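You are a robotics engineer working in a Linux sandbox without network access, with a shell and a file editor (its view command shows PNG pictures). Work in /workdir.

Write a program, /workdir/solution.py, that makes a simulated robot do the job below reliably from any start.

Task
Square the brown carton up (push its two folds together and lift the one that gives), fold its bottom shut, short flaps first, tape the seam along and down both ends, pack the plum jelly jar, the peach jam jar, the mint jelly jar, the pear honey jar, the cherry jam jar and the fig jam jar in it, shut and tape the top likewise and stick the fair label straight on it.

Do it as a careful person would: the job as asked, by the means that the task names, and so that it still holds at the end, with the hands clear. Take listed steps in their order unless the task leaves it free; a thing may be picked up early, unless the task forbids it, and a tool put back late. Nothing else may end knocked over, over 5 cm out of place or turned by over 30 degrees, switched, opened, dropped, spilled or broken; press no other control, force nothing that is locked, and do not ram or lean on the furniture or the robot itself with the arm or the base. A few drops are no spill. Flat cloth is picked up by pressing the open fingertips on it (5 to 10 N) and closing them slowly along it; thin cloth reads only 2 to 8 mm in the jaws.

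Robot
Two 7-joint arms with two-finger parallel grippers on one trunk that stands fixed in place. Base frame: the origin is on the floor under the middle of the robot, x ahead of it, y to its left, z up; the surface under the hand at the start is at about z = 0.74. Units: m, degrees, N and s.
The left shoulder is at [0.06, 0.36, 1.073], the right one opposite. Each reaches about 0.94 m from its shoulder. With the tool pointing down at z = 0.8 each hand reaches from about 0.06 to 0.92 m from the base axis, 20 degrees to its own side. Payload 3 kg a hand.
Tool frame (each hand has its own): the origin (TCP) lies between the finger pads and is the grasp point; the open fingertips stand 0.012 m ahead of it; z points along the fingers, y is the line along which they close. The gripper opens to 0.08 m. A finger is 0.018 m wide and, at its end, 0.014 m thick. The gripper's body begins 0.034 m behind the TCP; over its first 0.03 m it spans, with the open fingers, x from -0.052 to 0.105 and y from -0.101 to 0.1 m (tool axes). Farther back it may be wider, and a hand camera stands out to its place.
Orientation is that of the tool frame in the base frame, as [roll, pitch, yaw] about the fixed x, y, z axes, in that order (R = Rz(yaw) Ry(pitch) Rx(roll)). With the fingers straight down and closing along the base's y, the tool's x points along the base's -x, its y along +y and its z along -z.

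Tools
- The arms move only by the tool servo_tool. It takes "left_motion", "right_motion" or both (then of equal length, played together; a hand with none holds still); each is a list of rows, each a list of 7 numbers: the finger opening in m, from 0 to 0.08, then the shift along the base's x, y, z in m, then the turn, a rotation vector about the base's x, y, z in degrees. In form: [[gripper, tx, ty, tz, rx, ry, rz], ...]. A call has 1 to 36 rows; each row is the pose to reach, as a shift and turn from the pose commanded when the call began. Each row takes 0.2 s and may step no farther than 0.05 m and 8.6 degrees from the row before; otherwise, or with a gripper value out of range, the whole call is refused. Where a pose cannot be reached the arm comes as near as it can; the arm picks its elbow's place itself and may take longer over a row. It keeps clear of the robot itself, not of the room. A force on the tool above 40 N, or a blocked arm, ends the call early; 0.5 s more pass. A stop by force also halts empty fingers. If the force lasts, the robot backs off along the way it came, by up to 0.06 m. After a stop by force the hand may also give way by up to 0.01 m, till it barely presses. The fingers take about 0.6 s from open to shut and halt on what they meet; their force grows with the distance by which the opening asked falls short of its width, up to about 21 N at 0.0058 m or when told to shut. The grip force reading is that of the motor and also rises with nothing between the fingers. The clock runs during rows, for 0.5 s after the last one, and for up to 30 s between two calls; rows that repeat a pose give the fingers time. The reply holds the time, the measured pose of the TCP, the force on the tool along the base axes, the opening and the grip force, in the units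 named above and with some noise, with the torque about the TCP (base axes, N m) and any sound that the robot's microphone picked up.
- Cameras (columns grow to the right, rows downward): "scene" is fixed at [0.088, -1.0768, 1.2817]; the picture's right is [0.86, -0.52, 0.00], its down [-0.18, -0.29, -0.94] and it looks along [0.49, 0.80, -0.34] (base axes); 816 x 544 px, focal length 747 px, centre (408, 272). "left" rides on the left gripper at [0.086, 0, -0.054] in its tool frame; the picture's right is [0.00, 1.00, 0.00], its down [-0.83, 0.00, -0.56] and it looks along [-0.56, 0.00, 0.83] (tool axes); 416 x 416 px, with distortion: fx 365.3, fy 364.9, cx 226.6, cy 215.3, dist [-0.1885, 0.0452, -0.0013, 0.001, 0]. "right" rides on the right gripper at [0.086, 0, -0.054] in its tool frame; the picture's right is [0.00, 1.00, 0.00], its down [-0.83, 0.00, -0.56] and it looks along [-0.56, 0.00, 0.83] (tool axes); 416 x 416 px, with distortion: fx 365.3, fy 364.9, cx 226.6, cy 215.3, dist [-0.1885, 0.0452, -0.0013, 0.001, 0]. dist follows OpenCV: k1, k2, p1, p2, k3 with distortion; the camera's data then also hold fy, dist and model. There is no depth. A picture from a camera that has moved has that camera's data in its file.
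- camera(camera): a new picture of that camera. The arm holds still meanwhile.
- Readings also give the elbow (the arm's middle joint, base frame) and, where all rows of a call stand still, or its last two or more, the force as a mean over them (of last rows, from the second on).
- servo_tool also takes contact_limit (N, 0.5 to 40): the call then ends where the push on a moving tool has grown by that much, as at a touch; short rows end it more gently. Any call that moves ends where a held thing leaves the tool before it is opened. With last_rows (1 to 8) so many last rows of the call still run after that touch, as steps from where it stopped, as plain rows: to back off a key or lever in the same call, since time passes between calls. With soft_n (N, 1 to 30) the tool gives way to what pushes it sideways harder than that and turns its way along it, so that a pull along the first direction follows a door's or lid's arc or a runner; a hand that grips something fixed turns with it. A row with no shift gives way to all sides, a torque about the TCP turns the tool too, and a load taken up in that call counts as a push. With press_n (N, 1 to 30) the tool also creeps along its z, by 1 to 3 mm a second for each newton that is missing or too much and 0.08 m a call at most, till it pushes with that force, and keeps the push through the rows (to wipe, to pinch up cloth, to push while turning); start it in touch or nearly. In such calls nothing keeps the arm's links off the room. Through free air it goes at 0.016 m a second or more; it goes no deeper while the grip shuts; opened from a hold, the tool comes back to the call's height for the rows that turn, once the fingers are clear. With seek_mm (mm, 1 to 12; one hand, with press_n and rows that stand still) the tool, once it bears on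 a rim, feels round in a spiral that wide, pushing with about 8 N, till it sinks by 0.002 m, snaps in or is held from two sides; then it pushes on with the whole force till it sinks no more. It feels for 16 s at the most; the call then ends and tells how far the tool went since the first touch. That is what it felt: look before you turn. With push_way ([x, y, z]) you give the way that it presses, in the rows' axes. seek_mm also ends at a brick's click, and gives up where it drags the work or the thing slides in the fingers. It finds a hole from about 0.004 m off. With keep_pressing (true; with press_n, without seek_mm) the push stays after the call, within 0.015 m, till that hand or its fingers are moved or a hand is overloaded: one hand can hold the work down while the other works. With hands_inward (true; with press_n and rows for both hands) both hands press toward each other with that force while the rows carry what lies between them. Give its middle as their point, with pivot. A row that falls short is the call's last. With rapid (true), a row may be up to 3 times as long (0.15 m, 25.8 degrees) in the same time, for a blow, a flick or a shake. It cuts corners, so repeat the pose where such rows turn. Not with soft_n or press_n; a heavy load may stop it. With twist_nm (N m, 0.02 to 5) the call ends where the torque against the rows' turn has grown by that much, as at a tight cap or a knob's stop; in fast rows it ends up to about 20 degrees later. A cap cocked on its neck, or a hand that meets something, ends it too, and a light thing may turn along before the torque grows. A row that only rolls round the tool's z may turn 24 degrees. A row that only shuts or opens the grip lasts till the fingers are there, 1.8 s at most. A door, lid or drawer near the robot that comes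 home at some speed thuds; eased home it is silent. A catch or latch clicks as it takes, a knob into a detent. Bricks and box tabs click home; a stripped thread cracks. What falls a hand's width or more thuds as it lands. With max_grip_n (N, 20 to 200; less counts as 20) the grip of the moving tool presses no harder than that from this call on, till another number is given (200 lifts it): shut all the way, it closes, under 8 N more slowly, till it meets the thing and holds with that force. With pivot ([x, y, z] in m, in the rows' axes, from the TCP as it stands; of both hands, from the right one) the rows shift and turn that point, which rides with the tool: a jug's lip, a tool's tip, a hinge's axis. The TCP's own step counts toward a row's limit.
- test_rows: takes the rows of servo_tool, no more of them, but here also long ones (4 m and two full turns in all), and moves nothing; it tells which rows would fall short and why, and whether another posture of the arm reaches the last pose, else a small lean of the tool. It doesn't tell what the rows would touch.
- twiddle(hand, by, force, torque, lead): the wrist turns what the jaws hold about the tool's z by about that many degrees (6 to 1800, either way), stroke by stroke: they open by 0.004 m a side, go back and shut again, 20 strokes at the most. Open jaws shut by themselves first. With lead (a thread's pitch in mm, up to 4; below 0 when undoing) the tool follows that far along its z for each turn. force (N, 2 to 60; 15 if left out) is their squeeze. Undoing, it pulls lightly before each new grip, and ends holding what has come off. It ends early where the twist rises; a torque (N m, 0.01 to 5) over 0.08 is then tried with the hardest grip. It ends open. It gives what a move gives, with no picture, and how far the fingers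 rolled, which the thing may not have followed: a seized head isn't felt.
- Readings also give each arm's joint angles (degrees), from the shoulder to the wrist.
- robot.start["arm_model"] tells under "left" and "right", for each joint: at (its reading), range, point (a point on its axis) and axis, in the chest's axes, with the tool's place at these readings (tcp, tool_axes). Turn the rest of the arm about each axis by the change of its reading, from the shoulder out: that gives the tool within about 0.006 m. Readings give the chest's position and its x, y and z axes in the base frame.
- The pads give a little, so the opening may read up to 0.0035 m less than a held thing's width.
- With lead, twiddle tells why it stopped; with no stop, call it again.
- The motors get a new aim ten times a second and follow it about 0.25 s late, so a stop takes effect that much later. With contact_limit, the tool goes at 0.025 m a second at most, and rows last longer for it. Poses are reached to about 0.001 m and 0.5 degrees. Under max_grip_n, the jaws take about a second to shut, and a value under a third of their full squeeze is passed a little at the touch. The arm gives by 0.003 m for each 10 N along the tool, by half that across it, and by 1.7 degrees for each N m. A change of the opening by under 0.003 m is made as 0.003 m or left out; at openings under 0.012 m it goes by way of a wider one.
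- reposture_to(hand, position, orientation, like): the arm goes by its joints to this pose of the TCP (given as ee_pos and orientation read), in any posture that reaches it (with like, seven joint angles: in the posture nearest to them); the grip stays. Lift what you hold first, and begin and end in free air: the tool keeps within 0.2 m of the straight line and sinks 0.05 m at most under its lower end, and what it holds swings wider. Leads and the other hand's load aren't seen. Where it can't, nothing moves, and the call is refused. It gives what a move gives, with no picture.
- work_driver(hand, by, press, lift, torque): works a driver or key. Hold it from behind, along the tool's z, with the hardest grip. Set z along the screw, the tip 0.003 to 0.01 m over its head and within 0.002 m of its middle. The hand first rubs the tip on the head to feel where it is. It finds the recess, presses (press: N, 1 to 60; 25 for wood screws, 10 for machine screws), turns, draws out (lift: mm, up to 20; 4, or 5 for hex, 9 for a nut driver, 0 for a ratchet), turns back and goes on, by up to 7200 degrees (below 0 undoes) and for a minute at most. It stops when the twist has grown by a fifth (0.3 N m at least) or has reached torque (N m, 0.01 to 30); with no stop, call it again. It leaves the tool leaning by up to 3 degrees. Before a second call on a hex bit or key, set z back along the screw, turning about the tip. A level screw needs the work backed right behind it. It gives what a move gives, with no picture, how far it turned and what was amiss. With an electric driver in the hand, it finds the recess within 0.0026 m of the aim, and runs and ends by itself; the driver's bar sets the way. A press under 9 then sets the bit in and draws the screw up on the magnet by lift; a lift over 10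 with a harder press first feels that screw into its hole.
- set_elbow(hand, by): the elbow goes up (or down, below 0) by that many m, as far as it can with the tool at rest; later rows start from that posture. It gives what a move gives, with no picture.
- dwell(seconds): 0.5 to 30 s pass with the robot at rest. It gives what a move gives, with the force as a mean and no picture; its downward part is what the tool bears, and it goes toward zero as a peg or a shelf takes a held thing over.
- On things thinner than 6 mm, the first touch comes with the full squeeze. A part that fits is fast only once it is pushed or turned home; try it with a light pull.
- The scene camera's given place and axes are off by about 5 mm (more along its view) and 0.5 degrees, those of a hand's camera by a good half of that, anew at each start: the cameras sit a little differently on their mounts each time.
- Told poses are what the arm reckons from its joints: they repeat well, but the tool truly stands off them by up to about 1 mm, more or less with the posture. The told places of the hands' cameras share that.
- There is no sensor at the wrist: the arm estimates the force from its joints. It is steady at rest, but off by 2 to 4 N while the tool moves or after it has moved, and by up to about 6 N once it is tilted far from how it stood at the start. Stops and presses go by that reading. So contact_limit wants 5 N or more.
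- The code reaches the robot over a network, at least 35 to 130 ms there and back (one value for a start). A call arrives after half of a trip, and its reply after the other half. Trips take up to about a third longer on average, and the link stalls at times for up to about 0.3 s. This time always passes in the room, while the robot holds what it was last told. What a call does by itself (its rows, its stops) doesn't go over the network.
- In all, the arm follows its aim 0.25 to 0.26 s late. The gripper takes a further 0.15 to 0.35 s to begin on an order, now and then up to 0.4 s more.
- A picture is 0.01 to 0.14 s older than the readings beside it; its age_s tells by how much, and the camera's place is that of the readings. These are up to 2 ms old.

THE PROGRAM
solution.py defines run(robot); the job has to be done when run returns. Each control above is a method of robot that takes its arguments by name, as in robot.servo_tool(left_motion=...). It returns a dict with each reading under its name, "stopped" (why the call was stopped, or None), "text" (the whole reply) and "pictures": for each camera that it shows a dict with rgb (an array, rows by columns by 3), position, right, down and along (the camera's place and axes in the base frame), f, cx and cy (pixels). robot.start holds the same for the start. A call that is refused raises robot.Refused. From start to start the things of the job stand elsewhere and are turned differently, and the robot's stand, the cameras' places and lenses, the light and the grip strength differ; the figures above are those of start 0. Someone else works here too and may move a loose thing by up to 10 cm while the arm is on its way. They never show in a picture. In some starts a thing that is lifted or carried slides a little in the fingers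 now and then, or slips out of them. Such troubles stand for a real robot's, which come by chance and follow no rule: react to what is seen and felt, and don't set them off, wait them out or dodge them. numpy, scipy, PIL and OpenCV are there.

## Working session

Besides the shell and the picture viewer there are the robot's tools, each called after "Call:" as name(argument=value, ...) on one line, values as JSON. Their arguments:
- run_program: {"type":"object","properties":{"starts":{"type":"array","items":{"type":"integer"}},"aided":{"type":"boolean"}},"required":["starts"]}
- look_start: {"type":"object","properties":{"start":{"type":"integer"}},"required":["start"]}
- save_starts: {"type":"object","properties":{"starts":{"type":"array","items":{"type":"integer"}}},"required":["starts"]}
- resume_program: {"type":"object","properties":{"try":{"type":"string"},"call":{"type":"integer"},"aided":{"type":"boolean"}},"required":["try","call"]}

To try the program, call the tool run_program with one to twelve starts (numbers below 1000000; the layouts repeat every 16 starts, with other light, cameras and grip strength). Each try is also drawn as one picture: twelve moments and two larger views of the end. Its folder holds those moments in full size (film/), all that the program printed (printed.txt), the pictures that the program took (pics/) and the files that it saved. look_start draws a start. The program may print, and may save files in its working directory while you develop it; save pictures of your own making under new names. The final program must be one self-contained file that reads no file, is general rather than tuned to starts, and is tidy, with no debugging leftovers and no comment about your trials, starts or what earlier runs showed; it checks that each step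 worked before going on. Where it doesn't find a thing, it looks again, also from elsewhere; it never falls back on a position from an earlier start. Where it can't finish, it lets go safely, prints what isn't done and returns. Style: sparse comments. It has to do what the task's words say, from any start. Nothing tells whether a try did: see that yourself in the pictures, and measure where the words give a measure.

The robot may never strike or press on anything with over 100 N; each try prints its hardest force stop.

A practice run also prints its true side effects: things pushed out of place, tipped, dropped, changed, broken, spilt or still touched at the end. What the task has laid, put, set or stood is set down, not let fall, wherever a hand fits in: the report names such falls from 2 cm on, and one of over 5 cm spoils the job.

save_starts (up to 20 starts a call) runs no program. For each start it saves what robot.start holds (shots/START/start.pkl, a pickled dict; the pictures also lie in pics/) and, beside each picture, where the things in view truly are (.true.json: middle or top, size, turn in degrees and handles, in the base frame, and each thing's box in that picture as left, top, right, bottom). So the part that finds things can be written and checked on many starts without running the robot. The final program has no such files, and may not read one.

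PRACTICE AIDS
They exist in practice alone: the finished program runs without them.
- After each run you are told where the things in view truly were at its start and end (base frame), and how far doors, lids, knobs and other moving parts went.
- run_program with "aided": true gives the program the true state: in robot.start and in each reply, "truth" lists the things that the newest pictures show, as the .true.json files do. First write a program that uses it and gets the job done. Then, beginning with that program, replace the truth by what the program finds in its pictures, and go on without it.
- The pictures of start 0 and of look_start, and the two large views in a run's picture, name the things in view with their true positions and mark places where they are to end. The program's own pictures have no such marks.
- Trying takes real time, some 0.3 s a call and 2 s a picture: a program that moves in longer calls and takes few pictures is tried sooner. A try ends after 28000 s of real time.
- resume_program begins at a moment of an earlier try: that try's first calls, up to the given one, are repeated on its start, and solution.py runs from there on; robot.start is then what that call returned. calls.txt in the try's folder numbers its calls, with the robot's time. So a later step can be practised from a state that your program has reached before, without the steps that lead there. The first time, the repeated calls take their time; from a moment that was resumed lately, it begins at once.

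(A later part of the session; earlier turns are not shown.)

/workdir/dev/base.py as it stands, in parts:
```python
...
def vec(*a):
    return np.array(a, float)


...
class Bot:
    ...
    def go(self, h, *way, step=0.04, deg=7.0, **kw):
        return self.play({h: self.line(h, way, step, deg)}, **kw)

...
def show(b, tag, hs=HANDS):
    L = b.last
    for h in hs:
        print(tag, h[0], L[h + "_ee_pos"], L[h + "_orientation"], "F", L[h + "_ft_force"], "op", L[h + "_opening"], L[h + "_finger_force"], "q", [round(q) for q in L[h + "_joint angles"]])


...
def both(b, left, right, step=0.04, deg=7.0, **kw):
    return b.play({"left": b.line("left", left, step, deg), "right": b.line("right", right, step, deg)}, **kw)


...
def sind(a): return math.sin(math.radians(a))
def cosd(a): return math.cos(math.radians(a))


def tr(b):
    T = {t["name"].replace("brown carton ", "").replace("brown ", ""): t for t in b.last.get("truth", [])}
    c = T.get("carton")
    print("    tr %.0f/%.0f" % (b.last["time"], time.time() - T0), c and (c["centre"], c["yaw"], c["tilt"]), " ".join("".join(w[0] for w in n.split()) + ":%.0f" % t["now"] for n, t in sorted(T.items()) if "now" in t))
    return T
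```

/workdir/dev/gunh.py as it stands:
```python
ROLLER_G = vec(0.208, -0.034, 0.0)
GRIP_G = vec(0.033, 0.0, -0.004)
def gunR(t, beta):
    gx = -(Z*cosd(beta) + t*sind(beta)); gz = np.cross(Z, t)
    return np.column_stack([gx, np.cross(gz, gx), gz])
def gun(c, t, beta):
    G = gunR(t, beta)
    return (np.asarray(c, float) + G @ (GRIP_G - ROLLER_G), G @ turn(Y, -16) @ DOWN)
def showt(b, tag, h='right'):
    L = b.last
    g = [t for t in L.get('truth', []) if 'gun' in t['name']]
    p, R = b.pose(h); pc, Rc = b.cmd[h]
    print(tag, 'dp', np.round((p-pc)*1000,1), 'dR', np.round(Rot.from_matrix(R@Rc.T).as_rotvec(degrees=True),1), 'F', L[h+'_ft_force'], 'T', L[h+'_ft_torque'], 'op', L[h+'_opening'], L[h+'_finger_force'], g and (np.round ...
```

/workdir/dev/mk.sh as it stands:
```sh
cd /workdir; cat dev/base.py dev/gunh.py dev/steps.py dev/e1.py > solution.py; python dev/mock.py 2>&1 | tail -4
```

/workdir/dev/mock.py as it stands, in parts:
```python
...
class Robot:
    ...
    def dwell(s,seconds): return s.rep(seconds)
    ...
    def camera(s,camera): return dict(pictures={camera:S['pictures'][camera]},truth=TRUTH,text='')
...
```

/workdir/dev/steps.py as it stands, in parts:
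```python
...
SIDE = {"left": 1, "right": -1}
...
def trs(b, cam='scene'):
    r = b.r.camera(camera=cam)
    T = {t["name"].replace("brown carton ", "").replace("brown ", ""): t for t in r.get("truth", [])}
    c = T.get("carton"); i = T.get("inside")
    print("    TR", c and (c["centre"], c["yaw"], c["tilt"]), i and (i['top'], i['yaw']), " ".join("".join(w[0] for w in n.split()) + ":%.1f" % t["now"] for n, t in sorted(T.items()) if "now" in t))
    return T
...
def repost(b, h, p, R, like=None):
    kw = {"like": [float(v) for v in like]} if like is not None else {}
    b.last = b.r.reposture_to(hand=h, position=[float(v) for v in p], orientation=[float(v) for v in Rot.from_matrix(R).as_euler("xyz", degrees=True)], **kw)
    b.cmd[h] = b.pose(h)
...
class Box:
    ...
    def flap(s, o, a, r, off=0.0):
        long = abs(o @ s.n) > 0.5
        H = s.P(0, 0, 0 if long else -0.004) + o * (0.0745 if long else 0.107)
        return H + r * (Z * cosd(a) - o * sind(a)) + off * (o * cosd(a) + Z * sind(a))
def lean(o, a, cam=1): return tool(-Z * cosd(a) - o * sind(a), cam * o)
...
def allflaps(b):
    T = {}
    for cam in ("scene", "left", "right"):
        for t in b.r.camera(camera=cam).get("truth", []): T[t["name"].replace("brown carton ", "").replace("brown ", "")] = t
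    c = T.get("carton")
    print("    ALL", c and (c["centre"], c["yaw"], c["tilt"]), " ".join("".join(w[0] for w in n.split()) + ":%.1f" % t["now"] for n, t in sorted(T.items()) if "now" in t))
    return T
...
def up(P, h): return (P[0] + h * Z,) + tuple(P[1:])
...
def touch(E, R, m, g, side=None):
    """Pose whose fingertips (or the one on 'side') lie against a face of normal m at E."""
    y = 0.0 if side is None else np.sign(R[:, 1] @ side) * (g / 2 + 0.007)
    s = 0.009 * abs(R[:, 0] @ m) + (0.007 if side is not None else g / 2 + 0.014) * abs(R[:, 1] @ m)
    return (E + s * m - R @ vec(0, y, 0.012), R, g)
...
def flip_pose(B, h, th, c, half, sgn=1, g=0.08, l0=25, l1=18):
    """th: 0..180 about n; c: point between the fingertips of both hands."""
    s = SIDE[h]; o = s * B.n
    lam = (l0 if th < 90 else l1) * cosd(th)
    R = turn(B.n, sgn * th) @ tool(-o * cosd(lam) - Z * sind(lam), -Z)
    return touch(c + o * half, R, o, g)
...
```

```bash
cd /workdir && cat dev/kin.py dev/feas.py dev/cam.py dev/mock.py; cat runs/041_start0/calls.txt | tail -30; cat runs/042_start0/log.txt
```

```text
import numpy as np, pickle, math
from scipy.spatial.transform import Rotation as Rot
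S=pickle.load(open('/workdir/shots/0/start.pkl','rb'))
CH=np.array(S['chest position'])
def rod(a,t):
    K=np.array([[0,-a[2],a[1]],[a[2],0,-a[0]],[-a[1],a[0],0]])
    return np.eye(3)+math.sin(t)*K+(1-math.cos(t))*K@K
class Arm:
    def __init__(s,h):
        m=S['arm_model'][h]; s.at=np.array(m['at']); s.rng=np.array(m['range']); s.pt=np.array(m['point'])+CH
        s.ax=np.array(m['axis']); s.ax/=np.linalg.norm(s.ax,axis=1)[:,None]; s.tcp=np.array(m['tcp'])+CH; s.R=Rot.from_matrix(np.array(m['tool_axes']).T).as_matrix()
    def fk(s,q,full=False):
        R=np.eye(3);t=np.zeros(3);P=[];A=[]
        for i in range(7):
            P.append(R@s.pt[i]+t);A.append(R@s.ax[i])
            Ri=rod(s.ax[i],math.radians(q[i]-s.at[i]))
            t=t+R@(s.pt[i]-Ri@s.pt[i]);R=R@Ri
        p=R@s.tcp+t;Rt=R@s.R
        return (p,Rt,np.array(P),np.array(A)) if full else (p,Rt)
    def ik(s,p,R,q0=None,it=100,margin=4,centre=0.0):
        q=np.array(s.at if q0 is None else q0,float)
        lo,hi=s.rng[:,0]+margin,s.rng[:,1]-margin
        lo[3]=28
        for _ in range(it):
            pp,RR,P,A=s.fk(q,True)
            e=np.r_[p-pp,0.2*Rot.from_matrix(R@RR.T).as_rotvec()]
            if np.linalg.norm(e)<1e-4: break
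            J=np.vstack([np.cross(A,pp-P).T,0.2*A.T])
            w=np.ones(7)
            for k in range(3):
                Jw=J*w
                dq=w*(Jw.T@np.linalg.solve(Jw@Jw.T+1e-4*np.eye(6),e))
                bad=((q<=lo+1e-6)&(dq<0))|((q>=hi-1e-6)&(dq>0))
                if not bad.any(): break
                w[bad]=0
            dq=np.degrees(dq); dq*=min(1,15/max(1e-9,np.abs(dq).max()))
            q=np.clip(q+dq,lo,hi)
        return q,np.linalg.norm(e)
    def best(s,p,R,n=25,seed=0):
        rs=np.random.RandomState(seed);out=[]
        for k in range(n):
            q0=s.at+rs.randn(7)*np.array([30,20,40,20,70,40,90])*(k>0)
            q,e=s.ik(p,R,np.clip(q0,s.rng[:,0]+5,s.rng[:,1]-5))
            if e<5e-4: out.append((min((q-s.rng[:,0]).min(),(s.rng[:,1]-q).min()),q))
        out.sort(key=lambda a:-a[0]); return out
ARM={h:Arm(h) for h in ('left','right')}
import sys; sys.path.insert(0,'/workdir/dev')
exec(open('/workdir/dev/base.py').read().replace('def print(*a)','def print_(*a)')); exec(open('/workdir/dev/gunh.py').read())
from kin import *
def margin(A,q):
    m=np.minimum(q-A.rng[:,0],A.rng[:,1]-q); m[3]=min(q[3]-25,A.rng[3,1]-q[3]); return m
def improve(A,q,p,R,n=12):
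    for _ in range(n):
        pp,RR,P,Ax=A.fk(q,True); J=np.vstack([np.cross(Ax,pp-P).T,Ax.T]); v=np.linalg.svd(J)[2][-1]
        def cost(q): return np.sum(np.exp(-margin(A,q)/12))
        c=min((0,4,-4),key=lambda s:cost(q+s*v))
        if c==0: break
        q2,e=A.ik(p,R,q+c*v,margin=0)
        if e>5e-4: break
        q=q2
    return q
def track(h,poses,q=None):
    A=ARM[h]; worst=(999,); qs=[]
    if q is None: q=A.at.copy()
    p0,R0=A.fk(q)
    for k,w in enumerate(poses):
        p,R=w[:2]; n=max(1,int(angle_between(R,R0)/15),int(np.linalg.norm(p-p0)/0.08)); rv=Rot.from_matrix(R@R0.T).as_rotvec()
        for i in range(1,n+1):
            pi,Ri=p0+(p-p0)*i/n,Rot.from_rotvec(rv*i/n).as_matrix()@R0
            q,e=A.ik(pi,Ri,q,margin=0); q=improve(A,q,pi,Ri,30 if i==n else 3) if e<5e-4 else q
        m=margin(A,q); s=m.min() if e<5e-4 else -1000*e
        if s<worst[0]: worst=(round(s),int(m.argmin())+1,k)
        qs.append(q.round()); p0,R0=p,R
    return worst,qs
import json, numpy as np, cv2
from PIL import Image
def load(path):
    c=json.load(open(path.replace('.png','.json')))
    c={k:(np.array(v) if isinstance(v,list) else v) for k,v in c.items()}
    c['rgb']=np.array(Image.open(path).convert('RGB')); return c
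def KD(c):
    return np.array([[c['f'],0,c['cx']],[0,c.get('fy',c['f']),c['cy']],[0,0,1.]]),np.array(c.get('dist',np.zeros(5)),float)
def axes(c): return np.array([c['right'],c['down'],c['along']])
def proj(c,P):
    P=np.atleast_2d(P); q=(P-c['position'])@axes(c).T
    K,D=KD(c); uv,_=cv2.projectPoints(q.reshape(-1,1,3),np.zeros(3),np.zeros(3),K,D); return uv.reshape(-1,2)
def ray(c,uv):
    K,D=KD(c); n=cv2.undistortPointsIter(np.array(uv,float).reshape(-1,1,2),K,D,None,None,(3,30,1e-9)).reshape(-1,2)
    d=np.c_[n,np.ones(len(n))]@axes(c); return d/np.linalg.norm(d,axis=1)[:,None]
def onz(c,uv,z):
    d=ray(c,uv); return c['position']+d*((z-c['position'][2])/d[:,2])[:,None]
def tri(obs):
    A=np.zeros((3,3));b=np.zeros(3)
    for c,uv in obs:
        d=ray(c,uv)[0];M=np.eye(3)-np.outer(d,d);A+=M;b+=M@c['position']
    p=np.linalg.solve(A,b); return p,[np.round(proj(c,p)[0]-uv,1) for c,uv in obs]
def ortho(c,o,u,v,urange,vrange,res=0.0005,grid=0.01):
    us=np.arange(*urange,res);vs=np.arange(*vrange,res)[::-1]
    U,V=np.meshgrid(us,vs);P=o+U[...,None]*u+V[...,None]*v
    uv=proj(c,P.reshape(-1,3)).reshape(*U.shape,2).astype(np.float32)
    im=cv2.remap(c['rgb'],uv[...,0],uv[...,1],cv2.INTER_CUBIC)
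    if grid:
        ov=im.copy()
        for g in np.arange(np.ceil(urange[0]/grid),urange[1]/grid):
            x=int(round((g*grid-urange[0])/res));cv2.line(ov,(x,0),(x,len(vs)),(0,255,255),1)
            if g%2==0: cv2.putText(im,f'{g*grid*1000:.0f}',(x+1,10),0,0.35,(255,255,0),1);cv2.putText(ov,f'{g*grid*1000:.0f}',(x+1,10),0,0.35,(255,255,0),1)
        for g in np.arange(np.ceil(vrange[0]/grid),vrange[1]/grid):
            y=len(vs)-1-int(round((g*grid-vrange[0])/res));cv2.line(ov,(0,y),(len(us),y),(0,255,255),1)
            if g%2==0: cv2.putText(im,f'{g*grid*1000:.0f}',(1,y-1),0,0.35,(255,255,0),1);cv2.putText(ov,f'{g*grid*1000:.0f}',(1,y-1),0,0.35,(255,255,0),1)
        im=cv2.addWeighted(im,0.75,ov,0.25,0)
    return im
"""Smoke test: runs solution.py against a robot that follows every row exactly (no physics)."""
import sys, os, pickle, json, runpy, numpy as np, tempfile
from scipy.spatial.transform import Rotation as Rot
S=pickle.load(open('/workdir/shots/0/start.pkl','rb'))
TRUTH=json.load(open('/workdir/runs/014_start0/truth.json')); TRUTH=list(TRUTH.values()) if isinstance(TRUTH,dict) else TRUTH
class Refused(Exception): pass
class Robot:
    Refused=Refused
    def __init__(s):
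        s.start=dict(S,truth=TRUTH); s.st=dict(s.start); s.n=0
    def rep(s,dt=0):
        s.n+=1; s.st=dict(s.st,time=s.st['time']+dt,text='',stopped=None); return s.st
    def servo_tool(s,left_motion=None,right_motion=None,**kw):
        s.st=dict(s.st)
        for h,m in (('left',left_motion),('right',right_motion)):
            if m is None: continue
            assert 1<=len(m)<=36; n=len(m); p=np.zeros(7)
            for r in m:
                r=np.array(r); assert 0<=r[0]<=0.08, r
                assert np.linalg.norm(r[1:4]-p[1:4])<=0.0501*(3 if kw.get('rapid') else 1),(h,'step',r,p)
                assert np.degrees((Rot.from_rotvec(r[4:],degrees=True)*Rot.from_rotvec(p[4:],degrees=True).inv()).magnitude())<=8.61,(h,'turn'); p=r
            s.st[h+'_ee_pos']=list(np.round(np.array(s.st[h+'_ee_pos'])+p[1:4],4)); s.st[h+'_opening']=p[0]
            s.st[h+'_orientation']=list((Rot.from_rotvec(p[4:],degrees=True)*Rot.from_euler('xyz',s.st[h+'_orientation'],degrees=True)).as_euler('xyz',degrees=True))
        return s.rep(0.2*n+0.6)
    def reposture_to(s,hand,position,orientation,like=None):
        s.st=dict(s.st); s.st[hand+'_ee_pos']=position; s.st[hand+'_orientation']=orientation; return s.rep(4)
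    def dwell(s,seconds): return s.rep(seconds)
    def set_elbow(s,hand,by): return s.rep(1)
    def camera(s,camera): return dict(pictures={camera:S['pictures'][camera]},truth=TRUTH,text='')
os.chdir(tempfile.mkdtemp()); r=Robot(); runpy.run_path('/workdir/solution.py')['run'](r); print('mock ok: calls',r.n,'time',round(r.st['time']))
183 336.0 s servo_tool
184 338.5 s servo_tool
185 340.3 s servo_tool
186 342.3 s servo_tool
187 342.4 s camera
188 342.6 s camera
189 342.7 s camera
190 343.8 s dwell
191 345.0 s servo_tool
192 348.9 s reposture_to
193 349.7 s servo_tool
194 353.7 s reposture_to
195 355.8 s servo_tool
196 357.4 s servo_tool
197 359.0 s servo_tool
198 361.6 s servo_tool
199 361.8 s camera
200 364.5 s servo_tool
201 364.6 s camera
202 367.4 s servo_tool
203 367.5 s camera
204 369.5 s servo_tool
205 369.6 s camera
206 371.3 s servo_tool
207 373.1 s servo_tool
208 374.6 s servo_tool
209 374.7 s camera
210 374.9 s camera
211 375.0 s camera
212 376.1 s dwell
sq25 l [0.6882, 0.0094, 0.8455] [179.9, 64.9, 73.8] F [0.8, 9.9, -0.5] op 0.0796 0.0 q [9, 54, 10, 82, 64, 68, -130]
sq25 r [0.6373, -0.165, 0.8452] [-179.5, 64.7, -105.7] F [-1.8, -9.7, 0.5] op 0.08 0.0 q [-18, 35, 27, 120, 89, 45, -149]
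    tr 358/18 ([0.642, -0.149, 0.859], -16.0, 90) bbf:90 btf:1 bw:91 fbf:90 ftf:1 lbf:93 rbf:92
    tr 360/22 ([0.642, -0.149, 0.859], -16.0, 90) bbf:90 btf:1 bw:91 fbf:90 ftf:1 lbf:93 rbf:92
    tr 361/25 ([0.642, -0.149, 0.859], -16.0, 90) bbf:90 btf:1 bw:91 fbf:90 ftf:1 lbf:93 rbf:92
up l [0.688, 0.0094, 0.8647] [-180.0, 64.9, 74.0] F [1.4, 8.6, -1.1] op 0.0796 0.0 q [9, 52, 10, 83, 64, 68, -129]
up r [0.6377, -0.165, 0.8648] [-179.5, 64.8, -105.7] F [-2.6, -8.5, -2.0] op 0.08 0.0 q [-18, 32, 27, 120, 88, 45, -147]
    tr 363/31 ([0.642, -0.149, 0.859], -16.0, 90) bbf:90 btf:1 bw:91 fbf:90 ftf:1 lbf:93 rbf:92
    tr 365/35 ([0.642, -0.149, 0.859], -16.0, 90) bbf:90 btf:1 bw:91 fbf:90 ftf:1 lbf:93 rbf:92
sq10 l [0.687, 0.0084, 0.8626] [179.5, 79.6, 73.6] F [1.2, 9.8, 0.2] op 0.0798 0.2 q [2, 58, 16, 79, 70, 76, -134]
sq10 r [0.6381, -0.164, 0.8622] [180.0, 80.0, -105.9] F [-2.8, -11.2, 1.3] op 0.08 0.1 q [-24, 39, 29, 119, 92, 59, -156]
    tr 370/43 ([0.643, -0.15, 0.859], -16.0, 90) bbf:90 btf:1 bw:91 fbf:90 ftf:1 lbf:93 rbf:92
    tr 371/46 ([0.642, -0.15, 0.868], -16.0, 90) bbf:90 btf:1 bw:91 fbf:90 ftf:1 lbf:93 rbf:92
    tr 372/50 ([0.642, -0.15, 0.878], -16.0, 90) bbf:90 btf:1 bw:91 fbf:90 ftf:1 lbf:93 rbf:92
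up l [0.6868, 0.0078, 0.8815] [180.0, 79.6, 74.1] F [0.3, 10.5, -0.8] op 0.0798 0.5 q [2, 56, 16, 81, 70, 76, -133]
up r [0.638, -0.1644, 0.8808] [179.5, 79.9, -106.4] F [0.8, -9.0, -0.6] op 0.08 0.1 q [-24, 36, 29, 120, 93, 59, -154]
    tr 375/56 ([0.642, -0.15, 0.878], -16.0, 90) bbf:90 btf:1 bw:91 fbf:90 ftf:1 lbf:93 rbf:92
    tr 377/61 ([0.643, -0.15, 0.859], -16.0, 90) bbf:90 btf:1 bw:91 fbf:90 ftf:1 lbf:93 rbf:92
sq0 l [0.6872, 0.007, 0.8652] [-155.0, 89.7, 99.2] F [0.0, 9.5, -0.3] op 0.0798 0.6 q [0, 63, 18, 76, 74, 83, -135]
sq0 r [0.6383, -0.1626, 0.8648] [-173.5, 89.9, -99.4] F [-1.9, -10.5, 2.8] op 0.08 0.0 q [-26, 44, 29, 117, 93, 67, -160]
    tr 380/67 ([0.643, -0.15, 0.859], -16.0, 90) bbf:90 btf:1 bw:91 fbf:90 ftf:1 lbf:93 rbf:92
    tr 382/71 ([0.642, -0.15, 0.868], -16.0, 90) bbf:90 btf:1 bw:91 fbf:90 ftf:1 lbf:93 rbf:92
    tr 383/74 ([0.643, -0.149, 0.878], -16.0, 90) bbf:90 btf:1 bw:91 fbf:90 ftf:1 lbf:93 rbf:92
up l [0.6875, 0.0074, 0.8849] [-159.6, 89.6, 94.6] F [0.9, 9.5, -0.8] op 0.0798 0.4 q [0, 60, 19, 78, 74, 83, -134]
up r [0.6385, -0.1622, 0.884] [-175.0, 89.8, -100.9] F [-1.7, -9.8, -1.5] op 0.08 0.1 q [-27, 41, 30, 119, 94, 67, -158]
    tr 386/81 ([0.643, -0.149, 0.878], -16.0, 90) bbf:90 btf:1 bw:91 fbf:90 ftf:1 lbf:93 rbf:92
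    tr 387/85 ([0.643, -0.149, 0.859], -16.0, 90) bbf:90 btf:1 bw:91 fbf:90 ftf:1 lbf:93 rbf:92
sq25 l [0.6874, 0.0097, 0.8448] [-179.9, 64.9, 74.5] F [2.8, 9.1, -0.1] op 0.0 16.6 q [8, 54, 11, 82, 64, 67, -130]
sq25 r [0.6377, -0.1648, 0.845] [179.8, 65.3, -106.4] F [-2.0, -8.6, 0.2] op 0.0 15.8 q [-17, 35, 26, 119, 89, 46, -149]
    tr 392/93 ([0.642, -0.149, 0.859], -16.0, 90) bbf:90 btf:1 bw:91 fbf:90 ftf:1 lbf:93 rbf:92
    tr 393/96 ([0.642, -0.149, 0.859], -16.0, 90) bbf:90 btf:1 bw:91 fbf:90 ftf:1 lbf:93 rbf:92
    tr 394/98 ([0.642, -0.149, 0.859], -16.0, 90) bbf:90 btf:1 bw:91 fbf:90 ftf:1 lbf:93 rbf:92
up l [0.6877, 0.0097, 0.8647] [-179.9, 64.9, 74.5] F [1.4, 9.6, 0.3] op 0.0 16.7 q [8, 51, 12, 83, 64, 68, -129]
up r [0.6377, -0.1647, 0.8638] [179.8, 65.2, -106.4] F [-2.1, -9.0, -1.7] op 0.0 16.5 q [-18, 32, 27, 120, 88, 46, -147]
    tr 397/106 ([0.642, -0.149, 0.859], -16.0, 90) bbf:90 btf:1 bw:91 fbf:90 ftf:1 lbf:93 rbf:92
    tr 398/111 ([0.642, -0.149, 0.859], -16.0, 90) bbf:90 btf:1 bw:91 fbf:90 ftf:1 lbf:93 rbf:92
```

View /workdir/start0/pics/000_scene.png

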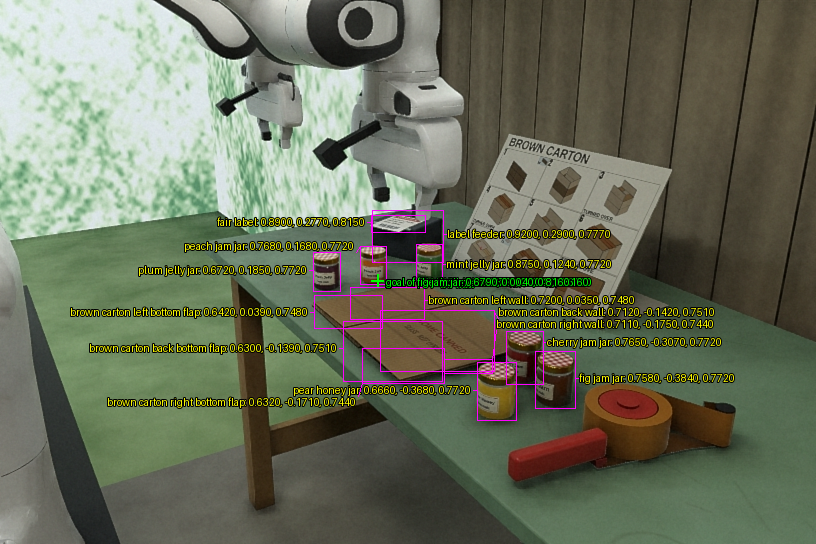

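```bash
cd /workdir
cat > dev/e1.py <<'E'
def run(robot):
    b = Bot(robot)
    B=Box((0.662,-0.078), -16.0, 0.905); W=0.0763
    goal=Box((0.69,-0.09), -10.0, 0.838)
    def run(f, **kw): return both(b, f('left'), f('right'), **kw)
    def P(B,h,th,c,half): return flip_pose(B,h,th,c,half,l0=9,l1=9)
    c=vec(0.662,-0.078,0.85); S=W-0.004
    run(lambda h:[P(B,h,0,c,W+0.01)]); show(b,'near')
    run(lambda h:[P(B,h,0,c,S)],step=0.003); show(b,'sq'); tr(b)
    run(lambda h:[P(B,h,0,c+0.06*Z,S)],step=0.015); show(b,'lift'); tr(b)
    for a in (0, 60, 120):
        run(lambda h: [P(B, h, k, c + 0.06 * Z, S) for k in np.linspace(a, a + 60, 11)[1:]]); show(b, 'roll%d' % (a + 60)); trs(b)
    e = vec(goal.c[0], goal.c[1], 0.74+0.9068-0.85)
    run(lambda h: [P(goal, h, 180, e + 0.1 * Z, S)], step=0.015); show(b, 'mid'); trs(b)
    run(lambda h: [P(goal, h, 180, e + 0.015 * Z, S)], step=0.015); show(b, 'low'); trs(b)
    run(lambda h: [P(goal, h, 180, e - 0.001 * Z, S)], step=0.004); show(b, 'down'); trs(b)
    run(lambda h: [P(goal, h, 180, e, W + 0.03)], step=0.01)
    run(lambda h: [P(goal, h, 180, e + 0.15 * Z, W + 0.06)]); allflaps(b)
    robot.dwell(seconds=0.5)
E
sh dev/mk.sh
```

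```text
mock ok: calls 12 time 23
```

Call:
resume_program(try="041_start0", call=195, aided=true)

```text
start 0: the program ran to its end; ended at 379 s after 21 calls; force stops 0; side effects: none; picture: runs/043_start0/film.png
truly, at the start (base frame, m): brown carton middle [0.719, 0.002, 0.742], turned -93.0 degrees; plum jelly jar middle [0.672, 0.185, 0.772], turned -42.0 degrees; brown carton inside top [0.679, 0.004, 0.816], turned -93.0 degrees; peach jam jar middle [0.768, 0.168, 0.772], turned -33.0 degrees; mint jelly jar middle [0.875, 0.124, 0.772], turned -79.0 degrees; pear honey jar middle [0.666, -0.368, 0.772], turned -82.0 degrees; cherry jam jar middle [0.765, -0.307, 0.772], turned -82.0 degrees; fig jam jar middle [0.758, -0.384, 0.772], turned -98.0 degrees; fair label middle [0.89, 0.277, 0.815], turned -66.0 degrees; brown carton right bottom flap middle [0.632, -0.171, 0.744], turned to -0.0 degrees (shut 90.0, open 0.0); brown carton back bottom flap middle [0.63, -0.139, 0.751], turned to 0.0 degrees (shut 90.0, open 0.0); brown carton left bottom flap middle [0.642, 0.039, 0.748], turned to 0.0 degrees (shut 90.0, open 0.0); brown carton right wall middle [0.711, -0.175, 0.744], turned to 2.0 degrees (shut 90.0, open 0.0); brown carton left wall middle [0.72, 0.035, 0.748], turned to 2.0 degrees (shut 90.0, open 0.0); brown carton back wall middle [0.712, -0.142, 0.751], turned to 178.0 degrees (shut 90.0, open 0.0); label feeder middle [0.92, 0.29, 0.777], turned -66.0 degrees
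truly, at the end (base frame, m): brown carton middle [0.677, -0.164, 0.787], turned 170.0 degrees; plum jelly jar middle [0.76, 0.519, 0.772], turned -42.0 degrees; peach jam jar middle [0.681, 0.52, 0.772], turned -33.0 degrees; mint jelly jar middle [0.601, 0.52, 0.772], turned -79.0 degrees; pear honey jar middle [0.746, -0.72, 0.772], turned -82.0 degrees; cherry jam jar middle [0.596, -0.72, 0.772], turned -83.0 degrees; fig jam jar middle [0.67, -0.72, 0.772], turned -158.0 degrees; fair label middle [0.89, 0.277, 0.815], turned -66.0 degrees; brown carton front top flap middle [0.677, -0.163, 0.87], turned to 0.8 degrees (shut 90.0, open 0.0); brown carton back top flap middle [0.702, -0.017, 0.87], turned to 0.9 degrees (shut 90.0, open 0.0); brown carton back wall middle [0.702, -0.017, 0.787], turned to 90.8 degrees (shut 90.0, open 0.0); brown carton left top flap middle [0.794, -0.109, 0.866], turned to 0.9 degrees (shut 90.0, open 0.0); brown carton right top flap middle [0.584, -0.071, 0.866], turned to -0.2 degrees (shut 90.0, open 0.0); brown carton front bottom flap middle [0.684, -0.127, 0.742], turned to 90.4 degrees (shut 90.0, open 0.0); brown carton left wall middle [0.795, -0.109, 0.787], turned to 89.2 degrees (shut 90.0, open 0.0); brown carton right wall middle [0.585, -0.071, 0.787], turned to 89.2 degrees (shut 90.0, open 0.0)
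truly, parts that move: brown carton right bottom flap turns from 90 (shut) to 0 (open) degrees: -0 at the start, -0 to -0 on the way, -0 at the end; brown carton back bottom flap turns from 90 (shut) to 0 (open) degrees: 0 at the start, 0 to 90.4 on the way, 90.4 at the end; brown carton left bottom flap turns from 90 (shut) to 0 (open) degrees: 0 at the start, 0 to 93.3 on the way, 92.6 at the end; brown carton right wall turns from 90 (shut) to 0 (open) degrees: 2 at the start, 2 to 89.2 on the way, 89.2 at the end; brown carton left wall turns from 90 (shut) to 0 (open) degrees: 2 at the start, 2 to 89.2 on the way, 89.2 at the end; brown carton back wall turns from 90 (shut) to 0 (open) degrees: 178 at the start, 90.8 to 178 on the way, 90.8 at the end; brown carton front top flap turns from 90 (shut) to 0 (open) degrees: 1.1 at the start, 0.8 to 1.1 on the way, 0.8 at the end; brown carton front bottom flap turns from 90 (shut) to 0 (open) degrees: 90.4 at the start, 90.4 to 90.4 on the way, 90.4 at the end
```

```bash
cd /workdir && cat runs/043_start0/log.txt; tail -22 runs/043_start0/calls.txt | head -30
```

```text
near l [0.6893, 0.0183, 0.8516] [179.2, 81.0, 73.5] F [0.2, 3.0, -0.2] op 0.0796 0.0 q [2, 60, 15, 78, 70, 78, -135]
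near r [0.6338, -0.1738, 0.8524] [-179.4, 81.2, -105.4] F [1.2, -3.0, 1.3] op 0.08 0.2 q [-25, 40, 28, 119, 92, 60, -158]
sq l [0.6876, 0.0082, 0.8519] [179.1, 80.9, 73.5] F [1.4, 10.8, -0.3] op 0.0796 0.1 q [3, 60, 16, 78, 71, 77, -135]
sq r [0.6376, -0.1635, 0.8522] [-179.9, 81.2, -105.7] F [-2.7, -10.0, 1.7] op 0.08 0.0 q [-24, 41, 29, 118, 92, 60, -157]
    tr 359/8 ([0.642, -0.149, 0.859], -16.0, 90) bbf:90 bw:91 fbf:90 ftf:1 lbf:93 ltf:1 lw:89 rw:89
lift l [0.6875, 0.0085, 0.9105] [179.5, 80.9, 74.0] F [2.8, 8.9, -2.2] op 0.0796 0.1 q [1, 53, 17, 82, 71, 77, -132]
lift r [0.6381, -0.1634, 0.9105] [179.8, 81.0, -105.9] F [-2.6, -8.9, -0.4] op 0.08 0.0 q [-26, 32, 30, 122, 93, 60, -152]
    tr 360/12 ([0.643, -0.149, 0.917], -16.0, 90) bbf:90 bw:91 fbf:90 ftf:1 lbf:93 ltf:1 lw:89 rw:89
roll60 l [0.6878, 0.0075, 0.9095] [-92.8, 29.7, 159.2] F [2.6, 9.7, -2.5] op 0.0796 0.0 q [3, 58, 14, 75, 74, 87, -71]
roll60 r [0.6391, -0.1633, 0.9103] [92.3, 29.9, 169.1] F [-3.3, -9.8, 2.1] op 0.08 0.0 q [-27, 37, 30, 118, 90, 68, -93]
    TR ([0.649, -0.15, 0.913], -15.0, 90) ([0.703, -0.089, 0.933], -15.0) bbf:90.4 btf:0.9 bw:90.8 fbf:90.4 ftf:0.8 ltf:0.9 lw:89.2 rw:89.2
roll120 l [0.6858, 0.0082, 0.9097] [-92.9, -29.9, 169.5] F [2.7, 10.1, 0.0] op 0.0798 0.6 q [3, 53, 14, 84, 80, 81, -16]
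roll120 r [0.6373, -0.1629, 0.9109] [92.6, -29.9, 158.6] F [-1.0, -9.7, 0.3] op 0.08 0.1 q [-28, 35, 33, 123, 100, 64, -38]
    TR ([0.649, -0.151, 0.905], 164.0, 90) None bbf:90.4 btf:0.9 bw:90.8 fbf:90.4 ftf:0.8 ltf:0.9 lw:89.2 rtf:-0.2 rw:89.2
roll180 l [0.687, 0.0078, 0.9116] [180.0, -81.1, -106.2] F [1.2, 9.6, 0.1] op 0.0798 0.2 q [7, 52, 8, 81, 76, 82, 48]
roll180 r [0.6382, -0.1643, 0.9113] [-179.4, -81.2, 73.1] F [-1.2, -9.4, 0.3] op 0.08 0.1 q [-28, 33, 33, 122, 93, 59, 28]
    TR ([0.642, -0.15, 0.9], 164.0, 90) None bbf:90.4 btf:0.9 bw:90.8 fbf:90.4 ftf:0.8 lw:89.2 rtf:-0.2 rw:89.2
mid l [0.7059, -0.0022, 0.8977] [-179.3, -81.0, -101.0] F [1.3, 8.8, -0.8] op 0.0798 0.5 q [8, 54, 9, 80, 80, 76, 47]
mid r [0.6753, -0.1784, 0.8982] [-178.4, -80.9, 78.0] F [-2.4, -7.5, 0.3] op 0.08 0.0 q [-25, 40, 29, 111, 81, 63, 34]
    TR ([0.677, -0.164, 0.887], 170.0, 90) None bbf:90.4 btf:0.9 bw:90.8 fbf:90.4 ftf:0.8 ltf:0.9 lw:89.2 rtf:-0.2 rw:89.2
low l [0.7058, -0.0015, 0.8133] [-179.2, -80.9, -101.1] F [0.0, 9.4, -0.5] op 0.0798 0.8 q [8, 65, 9, 73, 79, 76, 44]
low r [0.6752, -0.1779, 0.8138] [-178.6, -80.9, 78.3] F [-0.2, -9.8, 1.2] op 0.08 0.1 q [-23, 52, 26, 105, 80, 62, 29]
    TR ([0.677, -0.163, 0.802], 170.0, 90) None bbf:90.4 btf:0.9 bw:90.8 fbf:90.4 ftf:0.8 ltf:0.9 lw:89.2 rw:89.2
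down l [0.706, -0.0022, 0.7992] [-179.4, -81.1, -100.9] F [-1.2, 9.2, 2.8] op 0.0798 0.3 q [8, 67, 10, 71, 79, 76, 43]
down r [0.6753, -0.1785, 0.7988] [-178.2, -80.9, 77.9] F [1.9, -8.8, 3.7] op 0.08 0.0 q [-23, 54, 26, 104, 80, 62, 28]
    TR ([0.677, -0.164, 0.787], 170.0, 90) None bbf:90.4 btf:0.9 bw:90.8 fbf:90.4 ftf:0.8 ltf:0.9 lw:89.2 rw:89.2
    ALL ([0.677, -0.164, 0.787], 170.0, 90) bbf:90.4 btf:0.9 bw:90.8 fbf:90.4 ftf:0.8 ltf:0.9 lw:89.2 rtf:-0.2 rw:89.2
195 355.8 s servo_tool
196 357.1 s servo_tool
197 358.8 s servo_tool
198 360.2 s servo_tool
199 362.8 s servo_tool
200 362.9 s camera
201 365.6 s servo_tool
202 365.7 s camera
203 368.3 s servo_tool
204 368.4 s camera
205 369.6 s servo_tool
206 369.8 s camera
207 371.6 s servo_tool
208 371.7 s camera
209 373.4 s servo_tool
210 373.5 s camera
211 374.9 s servo_tool
212 377.1 s servo_tool
213 377.3 s camera
214 377.4 s camera
215 377.5 s camera
216 378.6 s dwell
```

View /workdir/runs/043_start0/film.png

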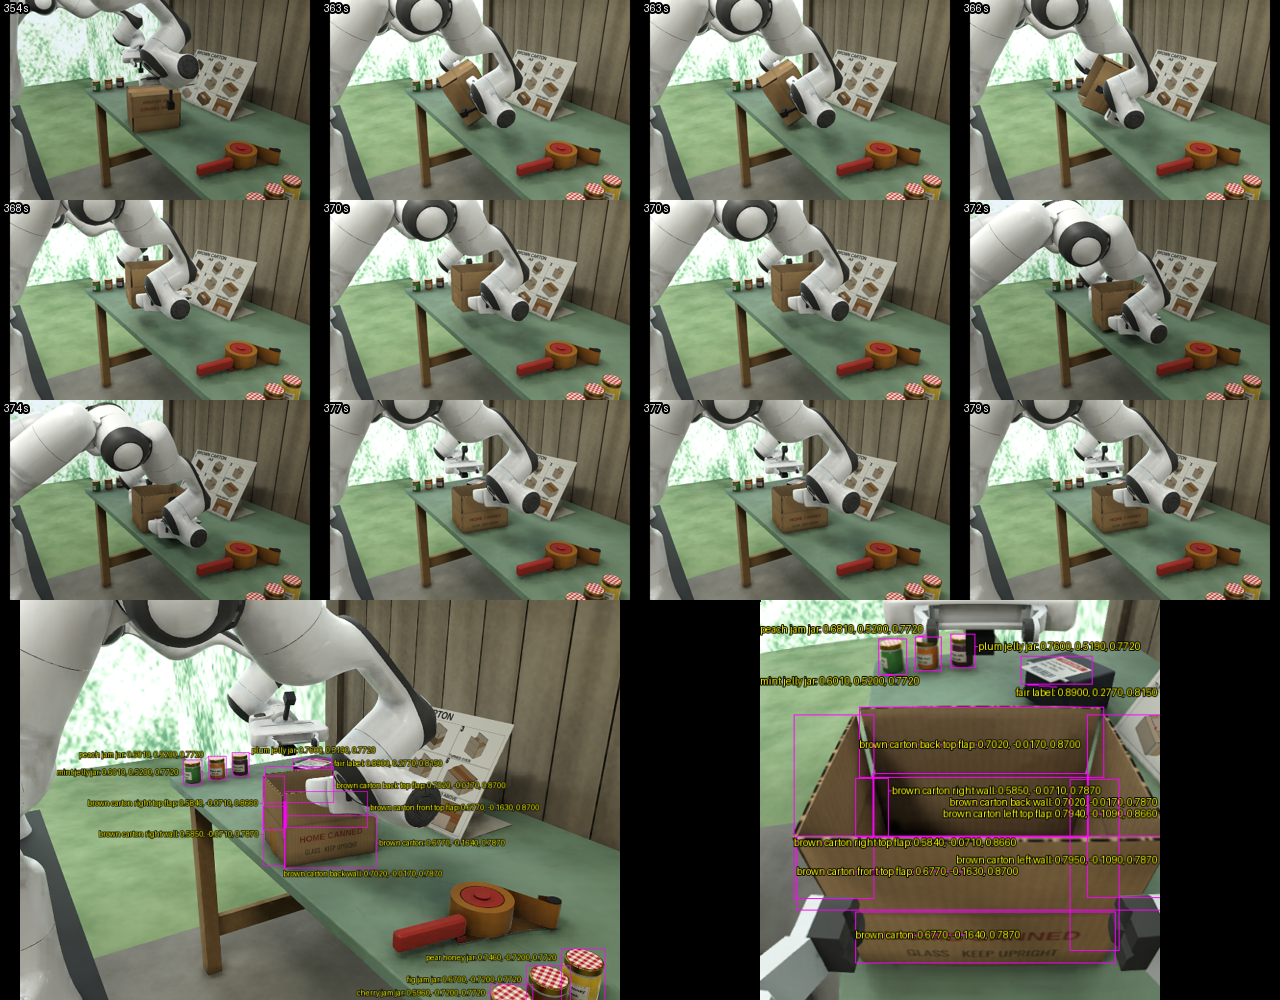

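```bash
cd /workdir
cat >> dev/steps.py <<'E'
def splay_pose(B, o, a, R, gap=0.0, r=0.054, g=0.06):
    m = -(o * cosd(a) + Z * sind(a))
    return touch(B.flap(o, a, r, -0.00175 - gap), R, m, g)
def splay(b, B, top=-118, hold=6):
    def run(f, **kw): return both(b, f('left'), f('right'), **kw)
    for kind in ('long', 'short'):
        def P(h, a, gap=0.0):
            s = SIDE[h]
            if kind == 'long': return splay_pose(B, s * B.n, a, lean(s * B.n, 10), gap + 0.004 * (a > -5))
            return splay_pose(B, -s * B.l, a, lean(-B.l, 6 if s > 0 else 0), gap)
        run(lambda h: [up(P(h, 0, 0.006), 0.06)], step=0.05, deg=8.5); show(b, kind)
        run(lambda h: [P(h, 0, 0.006)], step=0.02)
        a0 = 0
        for a in (-30, -60, -90, top):
            run(lambda h: [P(h, k) for k in np.linspace(a0, a, 5)[1:]], step=0.015); show(b, 'a%d' % a); tr(b); a0 = a
        b.last = b.r.dwell(seconds=hold)
        run(lambda h: [P(h, k) for k in np.linspace(top, -60, 7)[1:]] + [up(P(h, -60), 0.11)]); trs(b)
E
cat > dev/e1.py <<'E'
def run(robot):
    b = Bot(robot)
    B=Box((0.6897,-0.0902), -10.0, 0.833)
    for h,q in (('left',[-10,30,-10,100,0,50,60]),('right',[10,20,10,110,0,50,60])):
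        s=SIDE[h]
        b.go(h,(b.cmd[h][0]+0.1*Z+0.04*s*B.n,))
        repost(b,h,B.P(0,0.16*s,0.2),lean(s*B.n,10)); show(b,'rep',[h])
    splay(b,B)
    robot.camera(camera='left'); robot.camera(camera='right')
    robot.dwell(seconds=0.5)
E
sh dev/mk.sh
```

```text
mock ok: calls 21 time 46
```

Call:
resume_program(try="043_start0", call=216, aided=true)

```text
start 0: the program ran to its end; ended at 428 s after 25 calls; force stops 1, the hardest at 41 N; side effects: fair carton right top is still touched; picture: runs/044_start0/film.png
truly, at the start (base frame, m): brown carton middle [0.719, 0.002, 0.742], turned -93.0 degrees; plum jelly jar middle [0.672, 0.185, 0.772], turned -42.0 degrees; brown carton inside top [0.679, 0.004, 0.816], turned -93.0 degrees; peach jam jar middle [0.768, 0.168, 0.772], turned -33.0 degrees; mint jelly jar middle [0.875, 0.124, 0.772], turned -79.0 degrees; pear honey jar middle [0.666, -0.368, 0.772], turned -82.0 degrees; cherry jam jar middle [0.765, -0.307, 0.772], turned -82.0 degrees; fig jam jar middle [0.758, -0.384, 0.772], turned -98.0 degrees; fair label middle [0.89, 0.277, 0.815], turned -66.0 degrees; brown carton right bottom flap middle [0.632, -0.171, 0.744], turned to -0.0 degrees (shut 90.0, open 0.0); brown carton back bottom flap middle [0.63, -0.139, 0.751], turned to 0.0 degrees (shut 90.0, open 0.0); brown carton left bottom flap middle [0.642, 0.039, 0.748], turned to 0.0 degrees (shut 90.0, open 0.0); brown carton right wall middle [0.711, -0.175, 0.744], turned to 2.0 degrees (shut 90.0, open 0.0); brown carton left wall middle [0.72, 0.035, 0.748], turned to 2.0 degrees (shut 90.0, open 0.0); brown carton back wall middle [0.712, -0.142, 0.751], turned to 178.0 degrees (shut 90.0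, open 0.0); label feeder middle [0.92, 0.29, 0.777], turned -66.0 degrees
truly, at the end (base frame, m): brown carton middle [0.615, -0.152, 0.798], turned 169.0 degrees; pear honey jar middle [0.746, -0.72, 0.772], turned -82.0 degrees; cherry jam jar middle [0.596, -0.72, 0.772], turned -83.0 degrees; fig jam jar middle [0.67, -0.72, 0.772], turned -158.0 degrees; fair label middle [0.89, 0.277, 0.815], turned -66.0 degrees; brown carton right top flap middle [0.52, -0.06, 0.862], turned to 12.2 degrees (shut 90.0, open 0.0); brown carton right wall middle [0.525, -0.059, 0.784], turned to 89.2 degrees (shut 90.0, open 0.0); brown carton left top flap middle [0.735, -0.101, 0.893], turned to -23.8 degrees (shut 90.0, open 0.0); brown carton left wall middle [0.732, -0.099, 0.816], turned to 89.2 degrees (shut 90.0, open 0.0); brown carton front top flap middle [0.6, -0.185, 0.856], turned to -67.1 degrees (shut 90.0, open 0.0); brown carton back wall middle [0.641, -0.006, 0.802], turned to 90.8 degrees (shut 90.0, open 0.0); brown carton back top flap middle [0.639, 0.028, 0.862], turned to -67.3 degrees (shut 90.0, open 0.0); leaflet middle [1.07, -0.03, 0.873], turned -87.0 degrees; red tape gun middle [0.731, -0.515, 0.769], turned -8.0 degrees; label feeder middle [0.92, 0.29, 0.777], turned -66.0 degrees
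truly, parts that move: brown carton right bottom flap turns from 90 (shut) to 0 (open) degrees: -0 at the start, -0 to -0 on the way, -0 at the end; brown carton back bottom flap turns from 90 (shut) to 0 (open) degrees: 0 at the start, 0 to 90.4 on the way, 90.3 at the end; brown carton left bottom flap turns from 90 (shut) to 0 (open) degrees: 0 at the start, 0 to 93.3 on the way, 91.1 at the end; brown carton right wall turns from 90 (shut) to 0 (open) degrees: 2 at the start, 2 to 89.2 on the way, 89.2 at the end; brown carton left wall turns from 90 (shut) to 0 (open) degrees: 2 at the start, 2 to 89.2 on the way, 89.2 at the end; brown carton back wall turns from 90 (shut) to 0 (open) degrees: 178 at the start, 90.8 to 178 on the way, 90.8 at the end; brown carton front top flap turns from 90 (shut) to 0 (open) degrees: 1.1 at the start, -114.5 to 1.1 on the way, -67.1 at the end; brown carton front bottom flap turns from 90 (shut) to 0 (open) degrees: 90.4 at the start, 90.4 to 90.4 on the way, 90.4 at the end
```

```bash
cd /workdir && cat runs/044_start0/log.txt; sed -n 217,245p runs/044_start0/calls.txt
```

```text
rep l [0.7177, 0.0672, 1.033] [-179.7, 10.1, 80.0] F [-0.7, 2.1, 0.2] op 0.0796 0.0 q [-7, 38, 40, 79, -15, 68, -69]
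rep r [0.6616, -0.248, 1.0333] [179.8, 10.0, -100.1] F [0.1, -0.4, -1.4] op 0.08 0.0 q [-16, 12, 26, 111, 5, 55, -74]
long l [0.6998, -0.0352, 0.9586] [179.8, 9.9, 80.0] F [0.2, 3.2, 0.6] op 0.0596 0.1 q [4, 47, 37, 75, -19, 62, -60]
long r [0.6803, -0.1446, 0.9584] [-179.9, 10.1, -100.2] F [-0.8, -0.2, -1.5] op 0.0601 0.0 q [-6, 25, 26, 106, -2, 47, -61]
a-30 l [0.7057, 0.0006, 0.8984] [179.7, 10.2, 80.0] F [-1.0, -5.0, 5.0] op 0.0596 0.0 q [1, 49, 35, 81, -20, 54, -63]
a-30 r [0.6737, -0.1812, 0.8983] [-179.8, 10.4, -100.1] F [0.8, 6.3, 2.4] op 0.0601 0.0 q [-8, 28, 24, 111, -3, 39, -65]
    tr 394/81 ([0.677, -0.163, 0.787], 170.0, 90) bbf:90 bw:91 fbf:90 ftf:-27 lbf:92 ltf:1 lw:89 rtf:-0 rw:89
a-60 l [0.7101, 0.026, 0.881] [179.7, 10.1, 80.1] F [-0.2, -0.6, 4.7] op 0.0596 0.1 q [-1, 49, 35, 83, -20, 52, -65]
a-60 r [0.6698, -0.2063, 0.8805] [-179.8, 10.3, -100.1] F [1.8, 6.1, 4.1] op 0.0601 0.1 q [-10, 29, 24, 113, -3, 36, -67]
    tr 395/84 ([0.677, -0.163, 0.787], 170.0, 90) bbf:90 bw:91 fbf:90 ftf:-58 lbf:92 ltf:1 lw:89 rtf:-0 rw:89
a-90 l [0.7124, 0.0372, 0.8507] [179.9, 10.0, 80.2] F [0.7, -0.4, 4.3] op 0.0596 0.1 q [-2, 52, 35, 84, -22, 50, -65]
a-90 r [0.6678, -0.2183, 0.8501] [-179.9, 10.3, -100.3] F [1.2, 3.8, 3.8] op 0.0598 0.1 q [-9, 31, 21, 114, -2, 33, -69]
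    tr 397/87 ([0.677, -0.163, 0.787], 170.0, 90) bbf:90 bw:91 fbf:90 ftf:-88 lbf:92 ltf:1 lw:89 rtf:-0 rw:89
a-118 l [0.7119, 0.0342, 0.8269] [179.9, 10.1, 80.1] F [-1.4, 0.8, 7.6] op 0.0596 0.6 q [-1, 55, 34, 83, -23, 48, -65]
a-118 r [0.6683, -0.2149, 0.8269] [-180.0, 10.3, -100.2] F [0.8, -0.7, 7.1] op 0.0601 0.1 q [-8, 34, 20, 113, -3, 31, -68]
    tr 398/91 ([0.677, -0.163, 0.787], 170.0, 90) bbf:90 bw:91 fbf:90 ftf:-114 lbf:91 ltf:1 lw:89 rtf:-0 rw:89
    TR ([0.677, -0.163, 0.787], 170.0, 90) None bbf:90.4 btf:-67.6 bw:90.8 ftf:-67.3 ltf:0.9 lw:89.2 rtf:-0.2 rw:89.2
   TEXT left hand out of reach, approached as far as the arm can: row 10 (row 10: the arm would meet the other arm; short by 0.01 m and 6.0 degrees)
   TEXT right hand out of reach, approached as far as the arm can: row 10 (row 10: the arm would meet the other arm; short by 0.01 m and 6.0 degrees)
short l [0.6165, -0.058, 0.9598] [-179.8, 6.3, 156.1] F [0.8, 1.2, 1.1] op 0.0596 0.1 q [18, 31, 23, 96, -17, 50, 23]
short r [0.7616, -0.1213, 0.9598] [179.3, 1.4, -175.9] F [-1.0, -0.7, 0.0] op 0.0601 0.2 q [-24, 76, 86, 72, -76, 89, 42]
   TEXT right hand out of reach, approached as far as the arm can: row 1 (row 1: the arm would meet the other arm; short by 0.015 m and 3.0 degrees)
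   TEXT the left wrist leant on something, up to 7 N
a-30 l [0.5653, -0.0677, 0.8928] [179.8, 6.1, 169.7] F [0.9, 1.6, 0.6] op 0.0596 0.1 q [24, 31, 18, 105, -19, 41, 43]
a-30 r [0.8142, -0.1131, 0.8961] [179.9, 0.2, 170.0] F [0.9, -0.8, 7.4] op 0.0607 1.3 q [-8, 82, 78, 45, -75, 87, 46]
    tr 415/125 ([0.652, -0.154, 0.787], 168.0, 90) btf:-68 bw:91 fbf:90 ftf:-67 ltf:-43 lw:89 rtf:-6 rw:89
   TEXT right hand out of reach, approached as far as the arm can: row 3 (row 3: the arm is stretched; short by 0.007 m and 0.0 degrees)
a-60 l [0.5457, -0.0645, 0.8798] [179.8, 6.1, 169.8] F [0.3, 1.2, 0.7] op 0.0596 0.0 q [24, 30, 18, 109, -20, 38, 45]
a-60 r [0.8278, -0.1157, 0.8834] [179.7, -0.1, 169.9] F [-0.2, 0.0, 0.4] op 0.0601 0.1 q [2, 85, 76, 27, -75, 88, 38]
    tr 416/128 ([0.627, -0.153, 0.787], 169.0, 90) btf:-67 bw:91 fbf:90 ftf:-67 ltf:-23 lw:89 rtf:-4 rw:89
   TEXT right hand out of reach, approached as far as the arm can: row 1 (row 1: the arm is stretched; short by 0.009 m and 0.0 degrees)
a-90 l [0.5416, -0.0638, 0.8738] [179.8, 6.1, 169.8] F [-0.2, 0.6, 1.1] op 0.0596 0.1 q [25, 30, 18, 110, -20, 37, 45]
a-90 r [0.8282, -0.1159, 0.8818] [179.7, 0.0, 170.0] F [0.4, -0.5, -0.5] op 0.0601 0.1 q [2, 85, 76, 26, -76, 88, 38]
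    tr 418/130 ([0.624, -0.152, 0.787], 169.0, 90) btf:-67 bw:91 fbf:90 ftf:-67 ltf:-23 lw:89 rtf:-4 rw:89
   TEXT right hand out of reach, approached as far as the arm can: row 1 (row 1: the arm is stretched; short by 0.01 m and 0.0 degrees)
a-118 l [0.5378, -0.0639, 0.8685] [179.4, 6.1, 169.8] F [-1.0, 0.6, 15.8] op 0.0596 0.1 q [25, 30, 17, 111, -21, 37, 46]
a-118 r [0.828, -0.1162, 0.8794] [179.7, 0.0, 170.0] F [-1.1, 0.0, -1.1] op 0.0601 0.2 q [5, 86, 74, 22, -73, 88, 36]
    tr 419/132 ([0.621, -0.152, 0.791], 169.0, 89) btf:-67 bw:91 fbf:90 ftf:-67 ltf:-23 lw:89 rtf:-0 rw:89
   TEXT right hand out of reach, approached as far as the arm can: row 1 (row 1: the arm is stretched; short by 0.024 m and 0.0 degrees)
   TEXT stopped in row 2 (left hand): the force on the tool passed its limit at 41 N (the readings are from after the stop); the commanded pose is now the measured one
    TR ([0.615, -0.152, 0.798], 169.0, 88) None bbf:90.3 btf:-67.3 bw:90.8 fbf:90.4 ftf:-67.1 ltf:-23.8 lw:89.2 rtf:12.2 rw:89.2
217 379.9 s servo_tool
218 383.6 s reposture_to
219 385.0 s servo_tool
220 389.4 s reposture_to
221 390.8 s servo_tool
222 392.2 s servo_tool
223 393.9 s servo_tool
224 395.3 s servo_tool
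225 396.7 s servo_tool
226 398.1 s servo_tool
227 404.8 s dwell
228 407.2 s servo_tool
229 407.3 s camera
230 412.3 s servo_tool
231 413.1 s servo_tool
232 415.3 s servo_tool
233 416.5 s servo_tool
234 417.8 s servo_tool
235 418.7 s servo_tool
236 425.5 s dwell
237 426.7 s servo_tool
238 426.9 s camera
239 427.0 s camera
240 427.1 s camera
241 428.2 s dwell
```

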